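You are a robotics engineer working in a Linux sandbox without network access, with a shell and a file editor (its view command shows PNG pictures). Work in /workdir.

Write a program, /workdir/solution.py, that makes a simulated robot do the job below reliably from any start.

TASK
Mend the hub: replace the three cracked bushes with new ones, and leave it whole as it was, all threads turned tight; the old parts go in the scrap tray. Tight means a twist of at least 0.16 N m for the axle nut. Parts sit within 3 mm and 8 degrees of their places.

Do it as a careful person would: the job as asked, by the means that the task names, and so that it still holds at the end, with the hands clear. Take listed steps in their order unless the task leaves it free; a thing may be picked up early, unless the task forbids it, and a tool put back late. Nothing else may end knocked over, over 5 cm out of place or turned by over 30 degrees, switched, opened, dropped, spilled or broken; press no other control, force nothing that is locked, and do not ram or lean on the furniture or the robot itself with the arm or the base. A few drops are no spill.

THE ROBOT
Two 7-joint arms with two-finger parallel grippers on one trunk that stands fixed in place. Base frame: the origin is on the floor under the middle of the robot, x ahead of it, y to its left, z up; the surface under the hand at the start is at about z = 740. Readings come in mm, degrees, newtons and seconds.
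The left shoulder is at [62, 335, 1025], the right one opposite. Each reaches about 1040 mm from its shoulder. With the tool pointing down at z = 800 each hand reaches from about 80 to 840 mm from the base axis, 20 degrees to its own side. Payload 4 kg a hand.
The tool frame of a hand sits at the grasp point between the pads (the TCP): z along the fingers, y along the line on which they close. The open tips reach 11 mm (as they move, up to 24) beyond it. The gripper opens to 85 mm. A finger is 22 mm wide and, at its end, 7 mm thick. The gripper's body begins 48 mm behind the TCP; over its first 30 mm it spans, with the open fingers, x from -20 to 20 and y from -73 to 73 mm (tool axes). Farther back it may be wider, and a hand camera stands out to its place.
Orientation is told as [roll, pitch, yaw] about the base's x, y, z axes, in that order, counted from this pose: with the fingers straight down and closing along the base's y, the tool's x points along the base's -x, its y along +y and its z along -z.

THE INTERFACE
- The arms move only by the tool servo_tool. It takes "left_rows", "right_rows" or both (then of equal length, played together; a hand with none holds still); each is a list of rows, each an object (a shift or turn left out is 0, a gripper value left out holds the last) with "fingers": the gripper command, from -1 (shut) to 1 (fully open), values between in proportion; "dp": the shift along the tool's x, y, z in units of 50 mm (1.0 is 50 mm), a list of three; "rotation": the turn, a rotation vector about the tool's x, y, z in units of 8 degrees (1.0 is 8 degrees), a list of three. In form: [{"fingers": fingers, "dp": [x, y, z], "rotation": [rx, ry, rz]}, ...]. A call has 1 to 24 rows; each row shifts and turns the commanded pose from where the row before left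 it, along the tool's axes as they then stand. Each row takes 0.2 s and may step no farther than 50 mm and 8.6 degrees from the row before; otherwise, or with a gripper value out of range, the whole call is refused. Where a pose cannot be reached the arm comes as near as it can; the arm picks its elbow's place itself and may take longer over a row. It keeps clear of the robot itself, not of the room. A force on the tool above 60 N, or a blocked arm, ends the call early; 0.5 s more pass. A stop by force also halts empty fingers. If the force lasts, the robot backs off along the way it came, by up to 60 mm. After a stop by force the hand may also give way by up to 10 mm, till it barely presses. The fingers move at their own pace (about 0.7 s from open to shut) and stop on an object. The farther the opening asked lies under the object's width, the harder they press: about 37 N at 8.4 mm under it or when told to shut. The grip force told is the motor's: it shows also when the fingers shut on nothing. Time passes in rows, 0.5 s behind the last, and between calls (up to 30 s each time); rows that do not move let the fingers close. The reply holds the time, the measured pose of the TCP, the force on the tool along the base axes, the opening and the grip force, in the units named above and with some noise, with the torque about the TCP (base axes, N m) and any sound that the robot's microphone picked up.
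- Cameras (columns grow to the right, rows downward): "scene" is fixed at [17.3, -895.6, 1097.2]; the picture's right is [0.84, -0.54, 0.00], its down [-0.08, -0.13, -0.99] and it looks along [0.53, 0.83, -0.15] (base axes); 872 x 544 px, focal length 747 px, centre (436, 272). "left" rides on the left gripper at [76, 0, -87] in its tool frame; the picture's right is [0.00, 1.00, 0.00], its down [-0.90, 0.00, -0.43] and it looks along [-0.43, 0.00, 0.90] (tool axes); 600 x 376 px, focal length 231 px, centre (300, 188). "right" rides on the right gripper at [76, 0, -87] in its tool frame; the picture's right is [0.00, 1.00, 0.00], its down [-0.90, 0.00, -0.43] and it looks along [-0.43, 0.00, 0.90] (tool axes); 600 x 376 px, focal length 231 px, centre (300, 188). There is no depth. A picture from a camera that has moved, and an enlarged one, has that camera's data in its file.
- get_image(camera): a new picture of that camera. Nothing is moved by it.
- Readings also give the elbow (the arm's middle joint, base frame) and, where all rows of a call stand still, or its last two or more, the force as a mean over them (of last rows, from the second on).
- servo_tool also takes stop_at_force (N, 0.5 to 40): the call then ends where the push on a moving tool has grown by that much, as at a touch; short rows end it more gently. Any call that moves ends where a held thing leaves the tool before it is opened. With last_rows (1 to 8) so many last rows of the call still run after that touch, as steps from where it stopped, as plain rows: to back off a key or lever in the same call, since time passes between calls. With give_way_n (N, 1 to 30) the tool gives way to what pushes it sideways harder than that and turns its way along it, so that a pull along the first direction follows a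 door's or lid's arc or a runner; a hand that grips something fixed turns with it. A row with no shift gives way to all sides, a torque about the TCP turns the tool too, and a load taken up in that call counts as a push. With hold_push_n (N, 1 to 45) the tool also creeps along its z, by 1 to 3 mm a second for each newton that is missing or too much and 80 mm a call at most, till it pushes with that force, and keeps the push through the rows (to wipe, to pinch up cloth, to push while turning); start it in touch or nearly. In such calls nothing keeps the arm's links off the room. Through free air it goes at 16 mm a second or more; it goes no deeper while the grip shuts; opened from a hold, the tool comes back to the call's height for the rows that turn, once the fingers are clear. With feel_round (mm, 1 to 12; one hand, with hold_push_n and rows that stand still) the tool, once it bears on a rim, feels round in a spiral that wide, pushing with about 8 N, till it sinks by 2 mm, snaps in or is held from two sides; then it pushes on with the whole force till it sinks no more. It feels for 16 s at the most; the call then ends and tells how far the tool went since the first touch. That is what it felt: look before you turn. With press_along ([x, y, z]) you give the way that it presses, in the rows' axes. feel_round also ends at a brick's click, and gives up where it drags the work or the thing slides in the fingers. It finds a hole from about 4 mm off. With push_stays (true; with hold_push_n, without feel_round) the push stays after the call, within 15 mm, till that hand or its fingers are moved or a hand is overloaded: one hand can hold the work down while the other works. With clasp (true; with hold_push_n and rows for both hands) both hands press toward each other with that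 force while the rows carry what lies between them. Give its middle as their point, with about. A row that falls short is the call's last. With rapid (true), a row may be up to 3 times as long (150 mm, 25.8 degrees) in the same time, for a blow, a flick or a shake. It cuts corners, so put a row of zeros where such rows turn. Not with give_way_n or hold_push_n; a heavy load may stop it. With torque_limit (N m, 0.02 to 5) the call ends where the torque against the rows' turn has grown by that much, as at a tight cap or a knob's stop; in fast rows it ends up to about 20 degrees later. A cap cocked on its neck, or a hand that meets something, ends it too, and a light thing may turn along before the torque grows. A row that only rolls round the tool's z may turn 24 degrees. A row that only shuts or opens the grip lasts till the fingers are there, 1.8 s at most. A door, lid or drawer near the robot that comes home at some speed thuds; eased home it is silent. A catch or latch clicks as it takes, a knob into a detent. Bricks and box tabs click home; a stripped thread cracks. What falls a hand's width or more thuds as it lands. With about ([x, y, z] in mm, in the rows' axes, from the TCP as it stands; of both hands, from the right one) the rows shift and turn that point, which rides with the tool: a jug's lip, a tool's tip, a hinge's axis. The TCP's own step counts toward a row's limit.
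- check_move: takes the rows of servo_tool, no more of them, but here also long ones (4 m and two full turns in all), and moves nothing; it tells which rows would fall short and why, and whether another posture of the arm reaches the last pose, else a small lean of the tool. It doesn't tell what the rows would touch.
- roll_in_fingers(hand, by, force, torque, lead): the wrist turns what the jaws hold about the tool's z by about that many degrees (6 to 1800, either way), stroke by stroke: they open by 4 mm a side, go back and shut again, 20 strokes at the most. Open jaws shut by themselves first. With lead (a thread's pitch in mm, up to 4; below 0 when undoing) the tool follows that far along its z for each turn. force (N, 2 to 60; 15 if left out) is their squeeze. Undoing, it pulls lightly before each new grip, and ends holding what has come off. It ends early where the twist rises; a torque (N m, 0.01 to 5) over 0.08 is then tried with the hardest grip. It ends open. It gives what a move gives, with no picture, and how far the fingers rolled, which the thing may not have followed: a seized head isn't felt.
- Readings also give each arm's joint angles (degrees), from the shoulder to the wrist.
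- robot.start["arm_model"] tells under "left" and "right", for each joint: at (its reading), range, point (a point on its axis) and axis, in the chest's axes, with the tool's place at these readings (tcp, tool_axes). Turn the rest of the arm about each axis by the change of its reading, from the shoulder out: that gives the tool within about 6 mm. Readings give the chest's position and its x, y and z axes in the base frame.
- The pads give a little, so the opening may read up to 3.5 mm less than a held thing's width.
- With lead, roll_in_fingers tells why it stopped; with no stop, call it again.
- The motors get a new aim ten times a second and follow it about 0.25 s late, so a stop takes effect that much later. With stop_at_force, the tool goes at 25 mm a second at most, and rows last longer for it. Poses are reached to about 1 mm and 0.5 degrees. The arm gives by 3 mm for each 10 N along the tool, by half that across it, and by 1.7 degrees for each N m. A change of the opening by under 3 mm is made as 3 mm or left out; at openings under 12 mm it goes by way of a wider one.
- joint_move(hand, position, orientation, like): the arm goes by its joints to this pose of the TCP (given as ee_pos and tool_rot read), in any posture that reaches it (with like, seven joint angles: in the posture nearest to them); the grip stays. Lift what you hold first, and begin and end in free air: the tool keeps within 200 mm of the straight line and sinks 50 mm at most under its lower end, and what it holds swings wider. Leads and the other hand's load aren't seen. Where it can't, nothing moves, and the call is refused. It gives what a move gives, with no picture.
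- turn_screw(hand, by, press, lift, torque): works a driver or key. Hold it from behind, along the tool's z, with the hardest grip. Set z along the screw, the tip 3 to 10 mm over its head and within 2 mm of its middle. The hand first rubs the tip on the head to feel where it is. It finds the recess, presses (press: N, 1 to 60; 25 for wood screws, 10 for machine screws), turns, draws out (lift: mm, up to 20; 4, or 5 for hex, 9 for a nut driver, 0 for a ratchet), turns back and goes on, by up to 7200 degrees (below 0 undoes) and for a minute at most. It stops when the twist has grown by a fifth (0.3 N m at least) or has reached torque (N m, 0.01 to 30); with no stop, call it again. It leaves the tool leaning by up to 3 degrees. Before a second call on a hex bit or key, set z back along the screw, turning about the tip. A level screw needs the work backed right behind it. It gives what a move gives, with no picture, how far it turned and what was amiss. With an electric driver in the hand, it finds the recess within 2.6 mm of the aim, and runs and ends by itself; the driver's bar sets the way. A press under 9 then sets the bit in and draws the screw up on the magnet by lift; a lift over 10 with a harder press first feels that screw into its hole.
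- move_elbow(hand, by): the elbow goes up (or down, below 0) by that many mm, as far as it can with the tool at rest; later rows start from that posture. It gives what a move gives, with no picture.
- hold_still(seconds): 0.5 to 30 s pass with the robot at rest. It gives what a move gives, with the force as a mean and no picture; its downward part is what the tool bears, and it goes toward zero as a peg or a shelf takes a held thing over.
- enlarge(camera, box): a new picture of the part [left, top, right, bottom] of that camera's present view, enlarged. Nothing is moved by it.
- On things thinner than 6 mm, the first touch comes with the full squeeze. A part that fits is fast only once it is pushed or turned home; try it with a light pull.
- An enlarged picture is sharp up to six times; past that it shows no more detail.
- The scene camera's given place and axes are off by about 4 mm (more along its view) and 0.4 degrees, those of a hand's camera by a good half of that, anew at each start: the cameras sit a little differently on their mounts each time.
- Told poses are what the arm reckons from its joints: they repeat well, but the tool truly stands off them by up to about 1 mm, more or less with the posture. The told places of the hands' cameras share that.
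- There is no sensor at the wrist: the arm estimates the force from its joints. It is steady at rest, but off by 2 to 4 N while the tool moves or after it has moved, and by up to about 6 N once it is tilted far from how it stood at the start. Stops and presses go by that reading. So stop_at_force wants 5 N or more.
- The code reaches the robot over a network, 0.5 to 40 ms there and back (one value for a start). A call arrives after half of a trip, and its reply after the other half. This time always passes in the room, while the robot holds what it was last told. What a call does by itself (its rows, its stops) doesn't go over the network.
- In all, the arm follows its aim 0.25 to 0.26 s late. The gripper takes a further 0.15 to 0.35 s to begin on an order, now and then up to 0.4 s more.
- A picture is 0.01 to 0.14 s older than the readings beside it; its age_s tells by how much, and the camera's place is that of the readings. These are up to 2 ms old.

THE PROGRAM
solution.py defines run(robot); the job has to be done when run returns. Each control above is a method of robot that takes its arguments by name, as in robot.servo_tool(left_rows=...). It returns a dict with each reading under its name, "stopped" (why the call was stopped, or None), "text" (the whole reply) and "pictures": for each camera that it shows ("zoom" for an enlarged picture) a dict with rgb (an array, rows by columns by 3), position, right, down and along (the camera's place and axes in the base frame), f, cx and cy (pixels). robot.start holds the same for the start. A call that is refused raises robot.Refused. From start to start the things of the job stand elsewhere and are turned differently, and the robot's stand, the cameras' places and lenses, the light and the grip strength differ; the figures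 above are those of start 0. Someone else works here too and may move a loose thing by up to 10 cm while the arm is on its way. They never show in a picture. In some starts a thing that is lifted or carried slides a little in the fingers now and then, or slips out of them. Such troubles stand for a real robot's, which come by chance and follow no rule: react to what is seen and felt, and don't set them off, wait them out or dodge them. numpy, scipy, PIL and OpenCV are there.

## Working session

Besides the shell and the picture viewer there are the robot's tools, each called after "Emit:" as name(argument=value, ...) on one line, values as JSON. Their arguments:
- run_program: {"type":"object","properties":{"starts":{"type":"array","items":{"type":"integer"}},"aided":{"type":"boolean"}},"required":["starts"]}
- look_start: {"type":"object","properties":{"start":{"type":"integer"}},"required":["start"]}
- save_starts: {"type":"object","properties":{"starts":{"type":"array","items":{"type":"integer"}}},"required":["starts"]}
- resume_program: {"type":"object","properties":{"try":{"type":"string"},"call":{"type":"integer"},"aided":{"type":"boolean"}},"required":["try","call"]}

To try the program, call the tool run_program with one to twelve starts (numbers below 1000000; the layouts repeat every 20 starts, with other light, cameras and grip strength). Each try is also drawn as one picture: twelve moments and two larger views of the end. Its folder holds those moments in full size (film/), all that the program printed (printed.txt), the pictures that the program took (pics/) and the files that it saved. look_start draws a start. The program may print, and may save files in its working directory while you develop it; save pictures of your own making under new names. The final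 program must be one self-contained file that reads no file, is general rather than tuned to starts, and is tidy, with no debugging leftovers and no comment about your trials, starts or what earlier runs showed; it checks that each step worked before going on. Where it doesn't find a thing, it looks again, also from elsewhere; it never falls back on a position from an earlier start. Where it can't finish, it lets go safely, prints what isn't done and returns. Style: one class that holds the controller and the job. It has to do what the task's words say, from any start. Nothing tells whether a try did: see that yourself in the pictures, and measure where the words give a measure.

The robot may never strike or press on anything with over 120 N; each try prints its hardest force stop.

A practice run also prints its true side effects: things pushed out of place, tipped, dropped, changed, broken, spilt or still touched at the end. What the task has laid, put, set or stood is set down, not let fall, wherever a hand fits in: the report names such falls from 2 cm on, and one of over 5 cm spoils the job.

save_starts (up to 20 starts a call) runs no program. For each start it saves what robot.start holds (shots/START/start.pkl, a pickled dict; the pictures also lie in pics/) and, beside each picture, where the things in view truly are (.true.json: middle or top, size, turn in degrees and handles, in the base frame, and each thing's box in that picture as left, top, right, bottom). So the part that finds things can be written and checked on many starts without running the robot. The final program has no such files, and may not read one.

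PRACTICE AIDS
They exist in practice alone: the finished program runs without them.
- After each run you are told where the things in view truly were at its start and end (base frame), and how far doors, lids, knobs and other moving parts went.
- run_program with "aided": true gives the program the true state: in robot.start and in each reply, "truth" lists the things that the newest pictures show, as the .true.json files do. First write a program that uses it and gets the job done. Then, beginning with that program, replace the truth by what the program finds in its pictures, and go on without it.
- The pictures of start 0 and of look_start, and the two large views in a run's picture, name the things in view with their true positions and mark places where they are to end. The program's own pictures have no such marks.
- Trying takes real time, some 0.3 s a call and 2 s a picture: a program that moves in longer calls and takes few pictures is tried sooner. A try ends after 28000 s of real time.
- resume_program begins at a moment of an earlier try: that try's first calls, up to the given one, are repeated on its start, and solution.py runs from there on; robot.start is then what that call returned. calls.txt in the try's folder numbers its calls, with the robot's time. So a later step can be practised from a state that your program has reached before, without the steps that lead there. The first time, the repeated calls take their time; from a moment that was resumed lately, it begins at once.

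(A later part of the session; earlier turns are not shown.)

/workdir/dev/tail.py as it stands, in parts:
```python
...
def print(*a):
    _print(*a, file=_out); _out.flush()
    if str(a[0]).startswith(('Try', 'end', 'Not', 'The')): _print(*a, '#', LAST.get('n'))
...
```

```bash
cd /workdir && sed -n 860,1214p solution.py
```

```text
    def take(self, thing):
        """Note that the fingers hold this thing, and how: they have centred it and, unless it is wedged, squared it."""
        tcp, turn = self.tool()
        axis = turn.T @ thing.turn[:, 2]
        wedged = self.reading["right_width"] > thing.shape.width + 3
        squared = axis if wedged else directions(axis * (Y if abs(axis[1]) > 0.7 else X + Z))
        squaring = Rotation.from_rotvec(np.cross(axis, squared)).as_matrix()
        self.held, thing.hold = thing, (turn.T @ (thing.place - tcp) * (X + Z), squaring @ turn.T @ thing.turn)

    def span(self):
        """How wide the held part is between the fingers, which may hold it by its ends."""
        return self.held.shape.height if abs(self.held.hold[1][1, 2]) > 0.7 else self.held.shape.width

    def held_pose(self):
        tcp, turn = self.tool()
        return tcp + turn @ self.held.hold[0], turn @ self.held.hold[1]

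    def gauge(self):
        """Measure how the held part sits in the fingers; False if it has moved out of recognition."""
        shape, (place, turn), (tcp, axes) = self.held.shape, self.held_pose(), self.tool()
        picture = self.picture(place, 1.2 * shape.radius + 9)
        closing, fits = axes[:, 1], []
        beside_pads = np.abs(np.abs(shape.edges[:, 0] @ turn.T @ closing) - self.span() / 2 - 3.5) > 4.5
        shape = shape._replace(edges=shape.edges[beside_pads])
        for pitch in (0, 30, -30, 60, -60, 90):
            pivot = tcp + axes[:, 2] * (tip_reach(shape.width) - shape.depth / 2)
            found = pivot + turned(closing, pitch) @ (place - pivot), turned(closing, pitch) @ turn
            for slide, swing in ((7, 15), (0.5, 5)):
                axis = found[1][:, 2]
                top = found[0] + axis * shape.height / 2 * np.sign((picture["position"] - found[0]) @ axis)
                ray = directions(top - picture["position"])
                found = fit(picture, shape, *found[:2], [slide * np.cross(ray, closing), 0.4 * closing, 5 * ray],
                            [swing * closing] + [3 * axis] * (self.held is self.carrier), top)
            fits.append(found)
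            if found[2] > 0.6:
                break
        place, turn, score = max(fits, key=lambda f: f[2])
        if score > 0.45:
            self.held.hold = axes.T @ (place - tcp), axes.T @ turn
        return score > 0.45

    def carrying(self, place, yaw):
        """The pose that holds the part at this place, as nearly upright as the hand can lean."""
        offset, turn = self.held.hold
        lean = np.degrees(np.arctan2(turn[0, 2], -turn[2, 2]))
        lean = wrapped(lean - 60) + 60 if self.held.shape.symmetry else wrapped(lean - 35, 180) + 35
        pose = np.array([0, 0, 0, yaw, np.clip(lean, -30, 55) if abs(turn[1, 2]) < 0.7 else 0])
        pose[:3] = place - tool_turn(pose) @ offset
        return pose

    def release(self, level):
        """Let go of the held part, which then rests with its underside at this level."""
        thing, (place, turn), self.held = self.held, self.held_pose(), None
        thing.turn, thing.seat = self.at_rest(thing.shape, turn), None
        thing.place = np.array([*place[:2], level - extent(thing.shape, thing.turn, -1)])
        self.grip(thing.shape.width + 12)
        self.move(self.aim + HOVER * UP, step=20)

    def resting_pose(self, spots, level):
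        """A pose that rests the held part on the first of these spots where there is room."""
        width = self.held.shape.width
        for place in spots[:60]:
            poses = [self.carrying(place, yaw) for yaw in self.aim[3] + np.arange(-330, 331, 15)]
            lowest = (poses[0][:3] + self.outline(width) @ tool_turn(poses[0]).T)[:, 2].min()
            pose = self.roomiest([pose + (level + 0.1 - lowest) * UP for pose in poses], self.outline(width + 12))
            if pose is not None:
                return pose
        raise Obstructed(f"there is no free spot for the {self.held.name}")

    def set_down(self, spots, level):
        """Lower the held part onto one of the spots till it touches, and let go."""
        self.travel(self.resting_pose(spots, level) + HOVER * UP)
        leeway = 7 if self.gauge() and not self.blocked else 25
        pose = self.resting_pose(spots, level)
        self.travel(pose + HOVER * UP)
        self.move(pose + 8 * UP, step=5, stop_at_force=8) or self.move(pose - 6 * UP, step=1.5, stop_at_force=6)
        if self.aim[2] > pose[2] + leeway:
            self.blocked.append(post(self.held_pose()[0], level + 28, self.held.shape.radius))
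            self.move(self.aim + HOVER * UP, step=20)
            raise Obstructed(f"something is in the way of the {self.held.name}")
        self.release(level)

    def at_rest(self, shape, turn):
        """The turn into which a part settles when it is let go."""
        if lying(turn):
            return turned(Z, heading(turn[:, 2])) @ turned(Y, 90)
        return turned(Z, heading(turn[:, 1]) - 90) @ turned(Y, 180 * (shape is NUT and turn[2, 2] < 0))

    def free_spots(self, shape):
        """Spots of the board for a part, the best first: roomy, on the right arm's side and within its easy reach."""
        kept_free = [post(self.hub.place, HUB_TOP, 112 - shape.radius / 2)]
        if shape is not CARRIER and self.captive(self.carrier.place):
            kept_free += [post(place, HUB_TOP, CARRIER.radius) for place in self.free_spots(CARRIER)[:1]]
        prisms = np.vstack([self.obstacles(), *kept_free])
        x, y = np.array([160, 280]) - min(shape.radius + 14, 58)
        spots = self.board.place + grid(np.arange(-x, x, 12), np.arange(-y, y, 12), [0]) @ self.board.turn.T
        free = gaps(spots, prisms[prisms[:, 6] > BOARD_TOP]).min(1) - shape.radius
        awkward = np.maximum(np.abs(apart(spots, self.shoulders["right"]) - 505) - 135, 0)
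        wish = self.hub.place + self.board.turn @ ((50, -200, 0) if shape is CARRIER else (-150, -110, 0))
        order = np.argsort(apart(spots, wish) + 10 * awkward - 10 * np.minimum(free, 30))
        return spots[order][free[order] > 8]

    def lay_on_board(self):
        self.set_down(self.free_spots(self.held.shape), BOARD_TOP)

    def lay_in_tray(self):
        """Put the held bush in the tray; if it can't get in as it is held, stand it on the board for a new grip."""
        def spots():
            prisms = self.obstacles()
            places = self.tray.place + grid((-36, 36, 0, -9, 9, -18, 18, -27, 27), (0, 18, -18, 26, -26), [0]) @ self.tray.turn.T
            return places[gaps(places, prisms[prisms[:, 6] > TRAY_FLOOR]).min(1) > BUSH.radius + 2]

        try:
            pose = self.resting_pose(spots(), TRAY_FLOOR)
        except Obstructed:
            return self.lay_on_board()
        self.travel(pose + 2 * HOVER * UP)
        if not self.tray_stands():
            self.find_tray()
        self.set_down(spots(), TRAY_FLOOR)

    def seating_pose(self, seat):
        """A pose that holds the part upright on its seat, or None."""
        shape, yaws = self.held.shape, self.aim[3] + np.arange(-330, 331, 15)
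        if shape is CARRIER:
            pins = (tool_turn(self.carrying(seat, 0)) @ self.held.hold[1])[:, 0]
            yaws = heading(self.pockets[0] - self.hub.place) - 45 - heading(pins) + np.arange(-720, 361, 90)
        poses = [self.carrying(seat, yaw) for yaw in yaws]
        if abs(poses[0][4]) > 20 or abs(self.held.hold[1][1, 2]) > 0.25:
            return None
        return self.roomiest(poses, hand_points(shape.width + 12) - 3 * Z)

    def insert(self, seat):
        """Bring the held part down onto its seat; False if it first needs a new grip."""
        shape = self.held.shape
        clear = (HUB_TOP if shape is BUSH else AXLE_TOP) + shape.height / 2 + 4 - seat[2]
        pose = self.seating_pose(seat)
        for nudge in ((0, 0), (0, 0), *around(1.4, 4), *around(2.6, 3, 30)):
            if pose is None:
                return False
            self.held.seat = seat
            self.travel(pose + (clear + 10) * UP)
            pose = self.seating_pose(seat + (*nudge, 0)) if self.gauge() else None
            if pose is None:
                return False
            self.travel(pose + (clear + 3) * UP)
            self.settle(pose + clear * UP)
            self.move(pose - 4 * UP, step=1.5, stop_at_force=6)
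            if shape is NUT or self.held_pose()[0][2] > seat[2] + 3.5 and shape is not WASHER:
                self.play([{"dp": [0, 0, 0]}] * 2, hold_push_n=8, feel_round=3.5, press_along=(-self.tool()[1][2]).tolist())
                self.take_stock()
            if self.held_pose()[0][2] < seat[2] + 3.5:
                return True
            self.move(self.aim + (pose[2] + clear + 10 - self.aim[2]) * UP, step=10)
        return False

    def bring(self, thing, arrived, deliver):
        """Look for a thing, pick it up and deliver it, till it is seen to have arrived."""
        for _ in range(5):
            if self.held is not thing:
                self.locate(thing)
                if arrived(thing):
                    return
                self.pick_up(thing)
            deliver()
        raise RuntimeError(f"the {thing.name} doesn't get to its place")

    def put_aside(self, thing):
        self.bring(thing, lambda part: apart(part.place, self.hub.place) > 75 + part.shape.radius, self.lay_on_board)

    def scrap(self, bush):
        def arrived(_):
            if self.in_tray(bush) and not self.tray_stands():
                seen = bush.place
                self.find_tray()
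                bush.place = seen
            return self.in_tray(bush)

        self.bring(bush, arrived, self.lay_in_tray)

    def mount(self, thing, seat):
        """Put a part on its seat; one that lies, or sits badly in the fingers, is first stood on a free spot."""
        def arrived(part):
            return apart(part.place, seat) < 7 and self.captive(part.place) and part.place[2] < seat[2] + 2.5

        def deliver():
            if self.insert(seat):
                self.release(seat[2] - thing.shape.height / 2)
            else:
                self.lay_on_board()

        self.bring(thing, arrived, deliver)

    # The nut

    def stroke(self, opening, rise, by, **limits):
        """Set the fingers, shift the hand upward and turn it; True if the twist ended the turn."""
        self.opening = opening
        self.aim = self.aim + rise * UP
        self.commanded = self.commanded[0] + rise * Z, self.commanded[1]
        return self.roll(by, [{"fingers": float(opening / 42.5 - 1)}, {"dp": [0, 0, float(-rise / 50)]}], **limits)

    def wind_back(self, rise, sense):
        """With open fingers, go to the nut's flats from which the longest stroke in this sense can be made."""
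        limit = self.bearing(self.hub.place) - 180 - 160 * sense
        self.stroke(NUT.width + 12, rise, sense * -60 * np.floor(sense * (self.aim[3] - limit) / 60 + 1e-6))
        return limit + 320 * sense - self.aim[3]

    def undo_nut(self):
        """Turn the nut off, trying it with a light pull once it should be free."""
        if self.held:
            return
        self.locate(self.nut)
        if not self.captive(self.nut.place):
            return
        self.reach_for(self.nut)
        for _ in range(12):
            by = self.wind_back(0, 1)
            lead = THREAD_PITCH * by / 360
            self.stroke(0, lead, by)
            if abs(self.reading["right_width"] - NUT.width) > 2:
                break
            self.nut.place = np.minimum(self.nut.place + Z * lead, (np.inf, np.inf, THREAD_START + 0.1))
            self.nut.turn = turned(Z, self.aim[3])
            if self.nut.place[2] > THREAD_START:
                start = self.aim
                self.take(self.nut)
                if not self.move(start + 9 * UP, step=1.5, stop_at_force=8):
                    return self.move(self.aim + 20 * UP, step=20)
                self.held = None
                self.move(start)
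        self.grip(NUT.width + 12)
        raise RuntimeError("the nut doesn't come off")

    def do_up_nut(self):
        """Run the nut down with long strokes, tighten it to the torque twice over and see that it bears on the washer."""
        self.mount(self.nut, np.array([*self.hub.place[:2], THREAD_START]))
        self.reach_for(self.nut)
        push = 0
        for _ in range(10):
            by, push = self.wind_back(push, -1), 1
            if self.stroke(0, THREAD_PITCH * by / 360 - push, by, torque_limit=0.25):
                break
        reached = 0
        for _ in range(5):
            self.reading = self.robot.roll_in_fingers(hand="right", by=180, force=40, torque=NUT_TORQUE, lead=THREAD_PITCH)
            reached += "torque asked" in (self.reading["stopped"] or "")
            tight = reached == 2
            if tight:
                break
        self.take_stock()
        self.opening, self.nut.place = self.reading["right_width"], self.seat(NUT)
        self.move(self.aim + HOVER * UP, step=20)
        self.locate(self.nut)
        down = self.captive(self.nut.place) and self.nut.place[2] < SEAT_HEIGHT["nut"] + 2
        if tight and not down:
            self.undo_nut()
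        if not (tight and down):
            raise RuntimeError("the nut is not tight on the washer")

    # The job

    def survey(self):
        self.unfold("left", (280, 500, 1100), 90)
        self.unfold("right", (420, -150, 1090), -180)
        self.find_hub()
        self.find_tray()
        for spare, (place, turn, score) in zip(self.spares, self.sightings(self.spares[0])):
            if score > 0.6:
                spare.place, spare.turn = place, turn

    def take_off_carrier(self):
        """The carrier tells whether the hub has crept, and its pins where the pockets are."""
        if not self.pockets:
            self.locate(self.carrier)
            self.hub.place[:2] += 0.6 * (self.carrier.place - self.hub.place)[:2]
            self.pockets = [self.seat(BUSH, at) for at in around(POCKET_CIRCLE, 4, 45 + heading(self.carrier.turn[:, 0]))]
        self.put_aside(self.carrier)

    def inspect_bushes(self):
        """Tell the three cracked bushes from the sound one by their rusty colour."""
        for yaw in (-180, -90, -270):
            pose = np.array([*self.hub.place[:2], 990, yaw, 15])
            self.travel(pose - np.pad(40 * tool_turn(pose)[:2, 0], (0, 3)), opening=85)
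            picture = self.picture(self.seat(BUSH), 65)
            rust = np.array([rustiness(picture, BUSH, pocket, LEVEL) for pocket in self.pockets])
            cracked = rust > rust.min() + 0.08
            if cracked.sum() == 3:
                for bush, bush.place, bush.cracked in zip(self.fitted, self.pockets, cracked):
                    bush.name = "cracked bush" if bush.cracked else "sound bush"
                return
        raise RuntimeError("the cracked bushes can't be told from the sound one")

    def replace_bush(self, number):
        pocket = [pocket for pocket, bush in zip(self.pockets, self.fitted) if bush.cracked][number]
        self.mount(self.spares[number], pocket)

    def scrap_bush(self, number):
        self.scrap([bush for bush in self.fitted if bush.cracked][number])

    def steps(self):
        """The job as (what it is called, the method, its arguments)."""
        return [("find the things", self.survey),
                ("measure the axle", self.calibrate),
                ("undo the nut", self.undo_nut),
                *[(f"lay the {part.name} aside", self.put_aside, part) for part in (self.nut, self.washer, self.collar)],
                ("take the carrier off", self.take_off_carrier),
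                ("inspect the bushes", self.inspect_bushes),
                *[(f"scrap cracked bush {k + 1}", self.scrap_bush, k) for k in range(3)],
                *[(f"fit new bush {k + 1}", self.replace_bush, k) for k in range(3)],
                *[(f"put the {part.name} back", self.put_back, part) for part in (self.carrier, self.collar, self.washer)],
                ("tighten the nut", self.do_up_nut),
                *[(f"see cracked bush {k + 1} in the tray", self.scrap_bush, k) for k in range(3)]]

    def put_back(self, part):
        self.mount(part, self.seat(part.shape))

    def uncramp(self):
        """Bring an arm that fell short up and into a fresh posture."""
        high = self.within_reach(self.aim + max(1010 - self.aim[2], 0) * UP)
        with suppress(RuntimeError):
            self.move(self.within_reach(self.aim + HOVER * UP), high)
        self.take_stock()
        self.cramped = False
        for place in ((420, -150, 1090), (520, -330, 1180), (400, -330, 1000)):
            with suppress(self.robot.Refused):
                return self.unfold("right", place, -180)

    def attempt(self, name, action, *arguments):
        """Carry out a step, beginning anew after trouble; True once it has worked."""
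        self.blocked = []
        for _ in range(6):
            try:
                if self.cramped:
                    self.uncramp()
                action(*arguments)
                return True
            except (RuntimeError, self.robot.Refused) as trouble:
                print(f"Trying to {name}: {trouble}")
                self.take_stock()
        return False

    def run(self):
        steps = self.steps()
        while steps and self.attempt(*steps[0]):
            steps.pop(0)
        if self.held and not self.attempt("let go", self.lay_on_board):
            print(f"The {self.held.name} is still in the fingers.")
        self.attempt("withdraw", self.overlook)
        print("Not done: " + "; ".join(step[0] for step in steps) if steps else "The hub is mended.")


def run(robot):
    HubRepair(robot).run()
```

```bash
cd /workdir && for s in 412 413 414 415 416 417 418 419 422 425 427 438; do echo "== $s"; cat runs/065_start$s/printed.txt; done
```

```text
== 412
The hub is mended.
== 413
The hub is mended.
== 414
Trying to tighten the nut: the nut is not tight on the washer
Trying to tighten the nut: the nut is not tight on the washer
The hub is mended.
== 415
Trying to tighten the nut: the nut is not tight on the washer
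The hub is mended.
== 416
Trying to scrap cracked bush 2: the cracked bush left the fingers
The hub is mended.
== 417
Trying to fit new bush 1: the fingers missed the new bush
Trying to fit new bush 1: the new bush left the fingers
The hub is mended.
== 418
The hub is mended.
== 419
The hub is mended.
== 422
The hub is mended.
== 425
Trying to tighten the nut: the nut is not tight on the washer
The hub is mended.
== 427
The hub is mended.
== 438
Trying to take the carrier off: the carrier left the fingers
Trying to tighten the nut: the nut is not tight on the washer
The hub is mended.
```

```bash
cd /workdir && for s in 414 415 425 438 412; do echo "== $s"; n=$(grep -n roll_in_fingers runs/065_start$s/calls.txt | head -1 | cut -d: -f1); sed -n "$((n-12)),\$p" runs/065_start$s/calls.txt | cut -c1-200 | head -90; done | head -330
```

```text
== 414
317 464.3 s servo_tool
318 467.0 s servo_tool
319 484.1 s servo_tool
320 485.7 s servo_tool
321 486.8 s servo_tool
322 487.5 s servo_tool
323 487.5 s enlarge
324 488.4 s servo_tool
325 490.1 s servo_tool
326 491.2 s servo_tool
327 495.9 s servo_tool
328 498.2 s servo_tool
329 507.2 s roll_in_fingers
330 526.6 s roll_in_fingers
331 546.4 s roll_in_fingers
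332 565.6 s roll_in_fingers
333 585.0 s roll_in_fingers
334 586.0 s servo_tool
335 587.5 s servo_tool
336 587.5 s enlarge
337 589.2 s servo_tool
338 589.2 s enlarge
339 590.0 s servo_tool
340 591.8 s servo_tool
341 592.9 s servo_tool
342 596.4 s servo_tool
343 601.7 s servo_tool
344 607.3 s servo_tool
345 613.5 s servo_tool
346 622.8 s roll_in_fingers
347 647.7 s roll_in_fingers
348 672.9 s roll_in_fingers
349 698.3 s roll_in_fingers
350 722.6 s roll_in_fingers
351 723.6 s servo_tool
352 724.8 s servo_tool
353 724.8 s enlarge
354 725.7 s servo_tool
355 725.8 s enlarge
356 726.6 s servo_tool
357 728.3 s servo_tool
358 729.5 s servo_tool
359 734.0 s servo_tool
360 735.9 s servo_tool
361 747.6 s roll_in_fingers
362 760.1 s roll_in_fingers
363 761.0 s servo_tool
364 762.5 s servo_tool
365 762.5 s enlarge
366 764.7 s servo_tool
367 764.7 s enlarge
368 764.9 s get_image
369 766.1 s servo_tool
370 766.1 s enlarge
371 766.3 s get_image
372 767.3 s servo_tool
373 767.3 s enlarge
374 767.5 s get_image
375 771.4 s servo_tool
376 774.9 s servo_tool
== 415
350 539.2 s servo_tool
351 540.5 s servo_tool
352 541.4 s servo_tool
353 542.1 s servo_tool
354 542.2 s enlarge
355 543.0 s servo_tool
356 544.7 s servo_tool
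357 545.9 s servo_tool
358 550.7 s servo_tool
359 557.9 s servo_tool
360 564.0 s servo_tool
361 569.3 s servo_tool
362 588.4 s roll_in_fingers
363 608.0 s roll_in_fingers
364 627.6 s roll_in_fingers
365 647.0 s roll_in_fingers
366 666.6 s roll_in_fingers
367 667.5 s servo_tool
368 668.6 s servo_tool
369 668.6 s enlarge
370 669.9 s servo_tool
371 669.9 s enlarge
372 670.8 s servo_tool
373 672.5 s servo_tool
374 673.6 s servo_tool
375 676.1 s servo_tool
376 682.5 s servo_tool
377 688.6 s servo_tool
378 696.7 s servo_tool
379 702.6 s servo_tool
380 710.3 s servo_tool
381 722.4 s roll_in_fingers
382 734.5 s roll_in_fingers
383 735.4 s servo_tool
384 736.8 s servo_tool
385 736.8 s enlarge
386 740.0 s servo_tool
387 740.0 s enlarge
388 740.1 s get_image
389 741.5 s servo_tool
390 741.5 s enlarge
391 741.7 s get_image
392 742.7 s servo_tool
393 742.7 s enlarge
394 742.9 s get_image
395 745.3 s servo_tool
== 425
355 550.7 s servo_tool
356 551.6 s servo_tool
357 551.6 s enlarge
358 552.5 s servo_tool
359 554.2 s servo_tool
360 555.4 s servo_tool
361 560.1 s servo_tool
362 565.7 s servo_tool
363 571.3 s servo_tool
364 576.8 s servo_tool
365 582.4 s servo_tool
366 586.8 s servo_tool
367 596.1 s roll_in_fingers
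368 615.4 s roll_in_fingers
369 634.1 s roll_in_fingers
370 652.9 s roll_in_fingers
371 672.2 s roll_in_fingers
372 673.3 s servo_tool
373 675.0 s servo_tool
374 675.0 s enlarge
375 678.0 s servo_tool
376 678.1 s enlarge
377 678.9 s servo_tool
378 680.8 s servo_tool
379 682.0 s servo_tool
380 686.5 s servo_tool
381 693.3 s servo_tool
382 699.0 s servo_tool
383 704.3 s servo_tool
384 716.2 s roll_in_fingers
385 728.3 s roll_in_fingers
386 729.3 s servo_tool
387 730.7 s servo_tool
388 730.7 s enlarge
389 733.1 s servo_tool
390 733.1 s enlarge
391 733.4 s get_image
392 734.7 s servo_tool
393 734.8 s enlarge
394 734.9 s get_image
395 736.0 s servo_tool
396 736.0 s enlarge
397 736.2 s get_image
398 740.0 s servo_tool
== 438
371 574.4 s servo_tool
372 575.9 s servo_tool
373 576.8 s servo_tool
374 577.5 s servo_tool
375 577.6 s enlarge
376 578.4 s servo_tool
377 580.1 s servo_tool
378 581.2 s servo_tool
379 584.8 s servo_tool
380 591.0 s servo_tool
381 596.5 s servo_tool
382 602.8 s servo_tool
383 621.7 s roll_in_fingers
384 641.4 s roll_in_fingers
385 660.9 s roll_in_fingers
386 680.4 s roll_in_fingers
387 699.9 s roll_in_fingers
388 700.8 s servo_tool
389 702.0 s servo_tool
390 702.0 s enlarge
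391 702.9 s servo_tool
392 702.9 s enlarge
393 703.8 s servo_tool
394 705.5 s servo_tool
395 706.6 s servo_tool
396 711.1 s servo_tool
397 716.5 s servo_tool
398 721.9 s servo_tool
399 728.0 s servo_tool
400 733.7 s servo_tool
401 737.7 s servo_tool
402 749.2 s roll_in_fingers
403 761.5 s roll_in_fingers
404 762.4 s servo_tool
405 763.9 s servo_tool
406 763.9 s enlarge
407 766.8 s servo_tool
408 766.8 s enlarge
409 767.0 s get_image
410 768.2 s servo_tool
411 768.2 s enlarge
412 768.4 s get_image
413 769.4 s servo_tool
414 769.5 s enlarge
415 769.6 s get_image
416 773.4 s servo_tool
== 412
336 542.0 s servo_tool
337 547.8 s servo_tool
338 554.0 s servo_tool
339 559.6 s servo_tool
340 565.5 s servo_tool
341 571.5 s servo_tool
342 577.7 s servo_tool
343 585.9 s servo_tool
344 592.0 s servo_tool
345 598.0 s servo_tool
346 603.5 s servo_tool
347 605.8 s servo_tool
348 618.0 s roll_in_fingers
349 629.9 s roll_in_fingers
350 630.8 s servo_tool
351 632.2 s servo_tool
352 632.2 s enlarge
353 635.0 s servo_tool
354 635.0 s enlarge
355 635.3 s get_image
356 636.6 s servo_tool
357 636.7 s enlarge
358 636.8 s get_image
359 637.8 s servo_tool
360 637.9 s enlarge
361 638.1 s get_image
362 642.0 s servo_tool
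```

```bash
cd /workdir && ls runs/065_start415/film runs/065_start415/pics | head -120; cat dev/mont.py; cat dev/tail.py | head -80; cat dev/cfg.py
```

```text
runs/065_start415/film:
00_0s.png
01_32s.png
02_70s.png
03_93s.png
04_134s.png
05_169s.png
06_235s.png
07_295s.png
08_419s.png
09_522s.png
10_703s.png
11_745s.png

runs/065_start415/pics:
000_left.json
000_left.png
000_right.json
000_right.png
000_scene.json
000_scene.png
005_right.json
005_right.png
007_right.json
007_right.png
008_zoom.json
008_zoom.png
009_zoom.json
009_zoom.png
010_zoom.json
010_zoom.png
011_zoom.json
011_zoom.png
012_zoom.json
012_zoom.png
014_zoom.json
014_zoom.png
015_zoom.json
015_zoom.png
016_zoom.json
016_zoom.png
017_zoom.json
017_zoom.png
018_zoom.json
018_zoom.png
019_zoom.json
019_zoom.png
020_zoom.json
020_zoom.png
024_zoom.json
024_zoom.png
026_zoom.json
026_zoom.png
029_zoom.json
029_zoom.png
031_zoom.json
031_zoom.png
073_zoom.json
073_zoom.png
081_zoom.json
081_zoom.png
084_zoom.json
084_zoom.png
094_zoom.json
094_zoom.png
101_zoom.json
101_zoom.png
106_zoom.json
106_zoom.png
118_zoom.json
118_zoom.png
126_zoom.json
126_zoom.png
128_zoom.json
128_zoom.png
130_zoom.json
130_zoom.png
140_zoom.json
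140_zoom.png
148_zoom.json
148_zoom.png
150_zoom.json
150_zoom.png
153_zoom.json
153_zoom.png
162_right.json
162_right.png
166_zoom.json
166_zoom.png
173_zoom.json
173_zoom.png
174_right.json
174_right.png
179_zoom.json
179_zoom.png
187_right.json
187_right.png
190_zoom.json
190_zoom.png
198_zoom.json
198_zoom.png
199_right.json
199_right.png
203_zoom.json
203_zoom.png
212_right.json
212_right.png
215_zoom.json
215_zoom.png
223_zoom.json
223_zoom.png
224_right.json
224_right.png
227_zoom.json
227_zoom.png
237_zoom.json
237_zoom.png
249_zoom.json
249_zoom.png
253_zoom.json
import sys,glob
from PIL import Image, ImageDraw
def mont(fs,out,cols=3,w=600):
    ims=[Image.open(f).convert('RGB') for f in fs]
    h=int(w*376/600)
    W=Image.new('RGB',(w*min(cols,len(ims)),h*((len(ims)+cols-1)//cols)))
    for k,(f,im) in enumerate(zip(fs,ims)):
        s=min(w/im.width,h/im.height)
        im=im.resize((int(im.width*s),int(im.height*s)),Image.LANCZOS)
        ImageDraw.Draw(im).text((3,3),f.split('/')[-1],fill=(255,255,0))
        W.paste(im,((k%cols)*w,(k//cols)*h))
    W.save(out)
if __name__=='__main__':
    cols=int(sys.argv[1]); w=int(sys.argv[2])
    mont(sys.argv[3:],'/workdir/v/a.png',cols,w)


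# ---- development harness
import pickle, time, sys, os
from types import SimpleNamespace
from PIL import Image as _Image
CFG = dict(stop=None, resume=None, skip=0)
exec(open('/workdir/dev/cfg.py').read())
_fit = fit
_out = open('dev.txt', 'w'); _print = print
def print(*a):
    _print(*a, file=_out); _out.flush()
    if str(a[0]).startswith(('Try', 'end', 'Not', 'The')): _print(*a, '#', LAST.get('n'))
LAST = {}
def _r(v, n=1): return np.round(np.asarray(v, float), n).tolist()
def fit(picture, shape, place, turn, *a):
    out = _fit(picture, shape, place, turn, *a)
    if sys._getframe(1).f_code.co_name != 'fit_freely':
        tr = [t for t in picture.get('truth', []) if shape.name in t['name'] and 'centre' in t]
        note = ''
        if tr:
            t = min(tr, key=lambda t: np.linalg.norm(out[0] - t['centre']))
            note = f"| true-err {_r(out[0] - t['centre'])} tyaw {t['yaw']} ttilt {t['tilt']}"
        print(f"    fit#{picture.get('n')} {sys._getframe(1).f_code.co_name} {shape.name} {_r(out[0])} d {_r(out[0] - place)} yaw {heading(out[1][:, 1]) - 90:.1f} tilt {tilt(out[1]):.1f} score {out[2]:.2f} {note}")
        LAST.setdefault('fits', []).append((picture.get('n'), sys._getframe(1).f_code.co_name, shape.name, out, picture['position']))
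    return out
_spot = spot
def spot(picture, shape, supports, count):
    out = _spot(picture, shape, supports, count)
    print(f"    spot#{picture.get('n')} {shape.name}", [(_r(p, 0), round(tilt(t)), round(float(s), 2), round(float(rustiness(picture, shape, p, t)), 2)) for p, t, s in out if s > 0.3])
    return out
class _Tap:
    def __init__(s, robot): s._r = robot; s.start = robot.start; s.Refused = robot.Refused; s.n = 0; s.rep = None; s.log = open('trace.txt', 'w')
    def __getattr__(s, name):
        f = getattr(s._r, name)
        def call(**kw):
            rep = f(**kw); s.n += 1; s.rep = rep; LAST['n'] = s.n
            if 'right_ee_pos' in rep:
                s.log.write(f"{s.n} {name} {len(kw.get('right_rows', []))} {[(k, v) for k, v in kw.items() if k != 'right_rows']} t {rep['t']} p {rep['right_ee_pos']} r {rep['right_tool_rot']} F {rep['right_force']} w {rep['right_width']} J {np.round(rep['right_joint angles']).astype(int).tolist()} {(rep['stopped'] or '')[:110]} {[v for k, v in rep.items() if 'sound' in k or 'heard' in k] or ''}\n")
                s.log.flush()
            return rep
        return call
class Dev(HubRepair):
    def measure(self, thing, place, turn):
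        out = super().measure(thing, place, turn); t = self.robot.rep.get('truth', []); t = t['things'] if isinstance(t, dict) else t
        tr = [x for x in t if thing.shape.name in x['name'] and 'centre' in x]; at = out[0] if out else place
        x = min(tr, key=lambda x: np.linalg.norm(at - x['centre'])) if tr else {'centre': [0, 0, 0], 'tilt': -1}
        print(f"      measure#{self.robot.n} {sys._getframe(1).f_code.co_name} {thing.name} {_r(at)}", f"tilt {tilt(out[1]):.0f} even {out[2]:.2f}" if out else 'NONE', f"| err {_r(at - x['centre'])} ttilt {x['tilt']}")
        return out
    def gauge(self):
        a = self.held.hold; out = super().gauge(); b = self.held.hold
        print(f"      hold {_r(a[0])} pitch {np.degrees(np.arctan2(a[1][0, 2], -a[1][2, 2])):.1f} -> {_r(b[0])} pitch {np.degrees(np.arctan2(b[1][0, 2], -b[1][2, 2])):.1f}")
        return out
    def picture(self, *a):
        p = super().picture(*a); t = self.robot.rep.get('truth', [])
        p['truth'] = t['things'] if isinstance(t, dict) else t; p['n'] = self.robot.n
        os.makedirs('mine', exist_ok=True); pickle.dump({**p, 'rgb': cv2.imencode('.png', p['rgb'])[1], 'tool': self.tool(), 'by': sys._getframe(1).f_code.co_name}, open(f'mine/{p["n"]}.pkl', 'wb'))
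        return p
    def move(self, *poses, **kw):
        out = super().move(*poses, **kw)
        self.robot.log.write(f"      {sys._getframe(1).f_code.co_name} goal {_r(poses[-1])} err {_r(self.tool()[0] - poses[-1][:3])} {_r(rotation_vector(self.tool()[1] @ tool_turn(poses[-1]).T))}\n")
        if out: print(f"    touch#{self.robot.n} in {sys._getframe(1).f_code.co_name} dz {self.aim[2] - poses[-1][2]:.1f} F {self.reading['right_force']}")
        return out
    def attempt(self, name, action, *args):
        k = LAST['k'] = LAST.get('k', -1) + 1
        if k < CFG['skip']: return True
        state = {a: b for a, b in self.__dict__.items() if a != 'robot'}; state.update(n=self.robot.n, k=k)
        state['reading'] = {a: b for a, b in self.reading.items() if a != 'pictures'}
        with open(f'state{k}.pkl', 'wb') as f: _Pickler(f).dump(state)
        if k == CFG['stop']:
            if 'extra' in CFG: CFG['extra'](self)
            raise _Stop
        print(f"== {k} {name} call {self.robot.n} t {self.reading['t']} real {time.time() - LAST['t0']:.0f}")
        out = super().attempt(name, action, *args)
        if k == 1: print('  mount', _r(self.mount_error, 2), 'hub', _r(self.hub.place, 2))
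        return out
class _Stop(Exception): pass
class _Pickler(pickle.Pickler):
    def persistent_id(s, o):
        if isinstance(o, Shape): return o.name.upper()
CFG['cases']=[('052_start324',239,11,12),('052_start326',91,5,6),('052_start322',173,10,11),('052_start321',186,10,11)]
```

```bash
cd /workdir && ls runs/065_start415/pics | grep png | tail -45 | tr '\n' ' '; echo; cat > dev/probe414.py <<'EOF'
def run(robot):
    def nut():
        t = robot.get_image(camera="right").get("truth", [])
        t = t["things"] if isinstance(t, dict) else t
        return [(x["centre"], x["yaw"], x["tilt"]) for x in t if "nut" in x["name"] and "centre" in x]
    r = robot.start
    print("start:", r["stopped"], r["right_ee_pos"], r["right_tool_rot"], r["right_width"], r["right_ft_torque"], r["right_force"], nut())
    for k in range(2):
        r = robot.roll_in_fingers(hand="right", by=180, force=40, torque=0.3, lead=1.75)
        print(k, r["t"], "|", r["stopped"], "|", [l for l in r["text"].splitlines() if not l.startswith(("left", "chest", "right_j", "right_elb"))], nut())
EOF
cp dev/probe414.py solution.py
```

```text
166_zoom.png 173_zoom.png 174_right.png 179_zoom.png 187_right.png 190_zoom.png 198_zoom.png 199_right.png 203_zoom.png 212_right.png 215_zoom.png 223_zoom.png 224_right.png 227_zoom.png 237_zoom.png 249_zoom.png 253_zoom.png 263_zoom.png 271_zoom.png 281_zoom.png 291_zoom.png 297_zoom.png 306_zoom.png 316_zoom.png 319_zoom.png 327_zoom.png 337_zoom.png 340_zoom.png 349_zoom.png 357_zoom.png 361_zoom.png 371_zoom.png 378_zoom.png 381_zoom.png 389_zoom.png 398_zoom.png 417_zoom.png 419_zoom.png 434_zoom.png 437_zoom.png 438_right.png 440_zoom.png 441_right.png 443_zoom.png 444_right.png 
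```

Emit:
resume_program(try="065_start414", call=328, aided=true)

```text
start 414: the program ran to its end; ended at 527 s after 5 calls; force stops 0; side effects: none; picture: runs/066_start414/film.png
truly, at the start (base frame, mm): damper bush middle [553.0, 67.0, 765.0], turned 88.0 degrees; damper bush middle [487.0, 219.0, 765.0], turned -112.0 degrees; damper bush middle [615.0, -26.0, 765.0], turned -111.0 degrees; sprocket carrier middle [503.0, -45.0, 844.0], turned -90.0 degrees; axle collar middle [503.0, -45.0, 876.0], turned -90.0 degrees; thick washer middle [503.0, -45.0, 886.0], turned -90.0 degrees; axle nut middle [503.0, -45.0, 894.0], turned -90.0 degrees; scrap top [426.0, 101.0, 756.0], turned 8.0 degrees; rear hub middle [503.0, -45.0, 828.0], turned -90.0 degrees; rear hub board middle [478.0, -45.0, 750.0], turned -90.0 degrees; scrap tray middle [426.0, 101.0, 767.0], turned 8.0 degrees
truly, at the end (base frame, mm): damper bush middle [532.0, -16.0, 825.0], turned 88.0 degrees; damper bush middle [532.0, -75.0, 825.0], turned -112.0 degrees; damper bush middle [474.0, -16.0, 825.0], turned -126.0 degrees; sprocket carrier middle [504.0, -45.0, 844.0], turned -90.0 degrees; axle collar middle [503.0, -45.0, 876.0], turned -105.0 degrees; thick washer middle [503.0, -45.0, 886.0], turned -98.0 degrees; axle nut middle [503.0, -45.0, 902.0], turned 119.0 degrees; cracked bush middle [427.0, 101.0, 769.0], turned -75.0 degrees; cracked bush middle [392.0, 97.0, 769.0], turned -105.0 degrees; cracked bush middle [463.0, 107.0, 769.0], turned 165.0 degrees; scrap top [427.0, 102.0, 756.0], turned 8.0 degrees; rear hub middle [503.0, -45.0, 828.0], turned -90.0 degrees; rear hub board middle [478.0, -45.0, 750.0], turned -90.0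 degrees; scrap tray middle [427.0, 102.0, 767.0], turned 8.0 degrees; rear hub leaflet middle [779.0, -27.0, 873.0], turned -92.0 degrees; blue work shirt middle [604.0, 498.0, 788.0], its own corners (two of the hem, then the upper outer ends) [[623.0, 590.0, 748.0], [620.0, 482.0, 746.0], [502.0, 610.0, 756.0], [681.0, 548.0, 745.0]], the middle of its top edge [542.0, 400.0, 748.0], 12% lying open
start: stopped in row 4 (right hand): the torque grew by the amount asked; the commanded pose is now the measured one [503.6, -45.5, 924.5] [0.0, 0.1, -31.3] 18.6 [-0.19, -0.09, -0.22] [-0.5, -0.7, 0.2] [([503.0, -45.0, 904.0], 119.0, 0)]
0 507.3 | None | ['t: 507.3', 'right_ee_pos: [503.1, -45.0, 923.9]', 'right_tool_rot: [-0.1, -0.1, 148.6]', 'right_force: [-0.2, -1.4, 1.7]', 'right_mean force: [-0.39, -1.19, 1.76]', 'right_ft_torque: [0.1, 0.03, 0.01]', 'right_width: 29.3', 'right_finger_force: 0.0', 'fingers rolled: 180.0', 'strokes: 2'] [([503.0, -45.0, 903.0], -61.0, 0)]
1 526.8 | None | ['t: 526.8', 'right_ee_pos: [503.6, -45.4, 922.7]', 'right_tool_rot: [-0.2, -0.1, 148.7]', 'right_force: [-0.9, -1.9, 0.2]', 'right_mean force: [-0.95, -1.9, 0.0]', 'right_ft_torque: [-0.04, -0.27, -0.09]', 'right_width: 29.3', 'right_finger_force: 0.1', 'fingers rolled: 180.0', 'strokes: 3'] [([503.0, -45.0, 902.0], 119.0, 0)]
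```

```bash
cd /workdir && cp dev/job.py solution.py
```

```text
(no output)
```

```bash
cd /workdir && cmp solution.py dev/job.py && python3 dev/mont.py 3 420 runs/065_start415/pics/{153,253,281,306,319,327}_zoom.png
```

```text
(no output)
```

View /workdir/v/a.png

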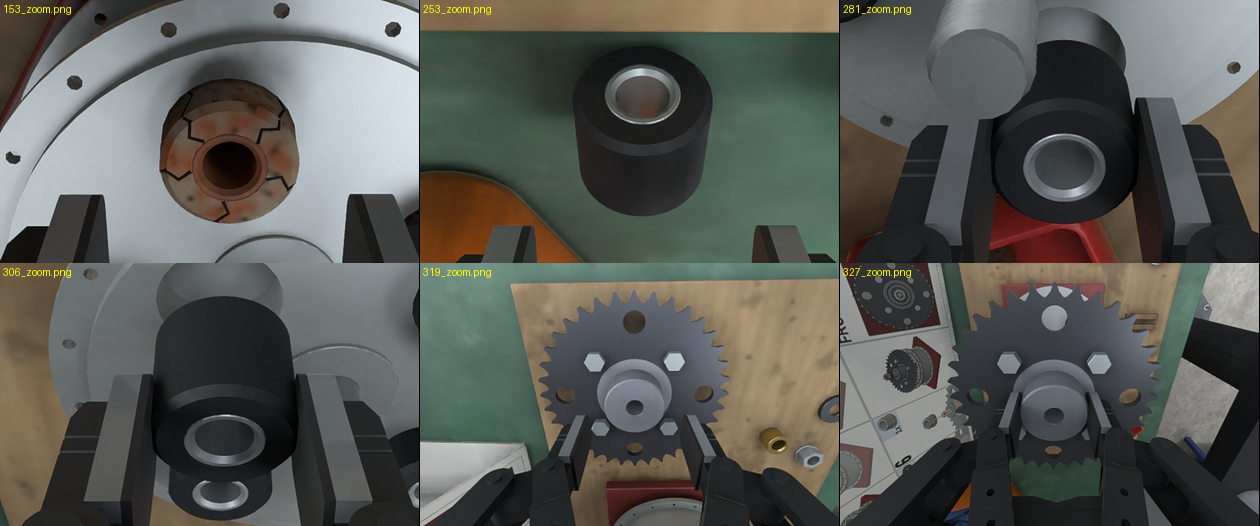

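```bash
cd /workdir && python3 dev/mont.py 4 320 runs/065_start415/pics/{237,249,263,271,291,297,316}_zoom.png runs/065_start415/film/08_419s.png
```

```text
(no output)
```

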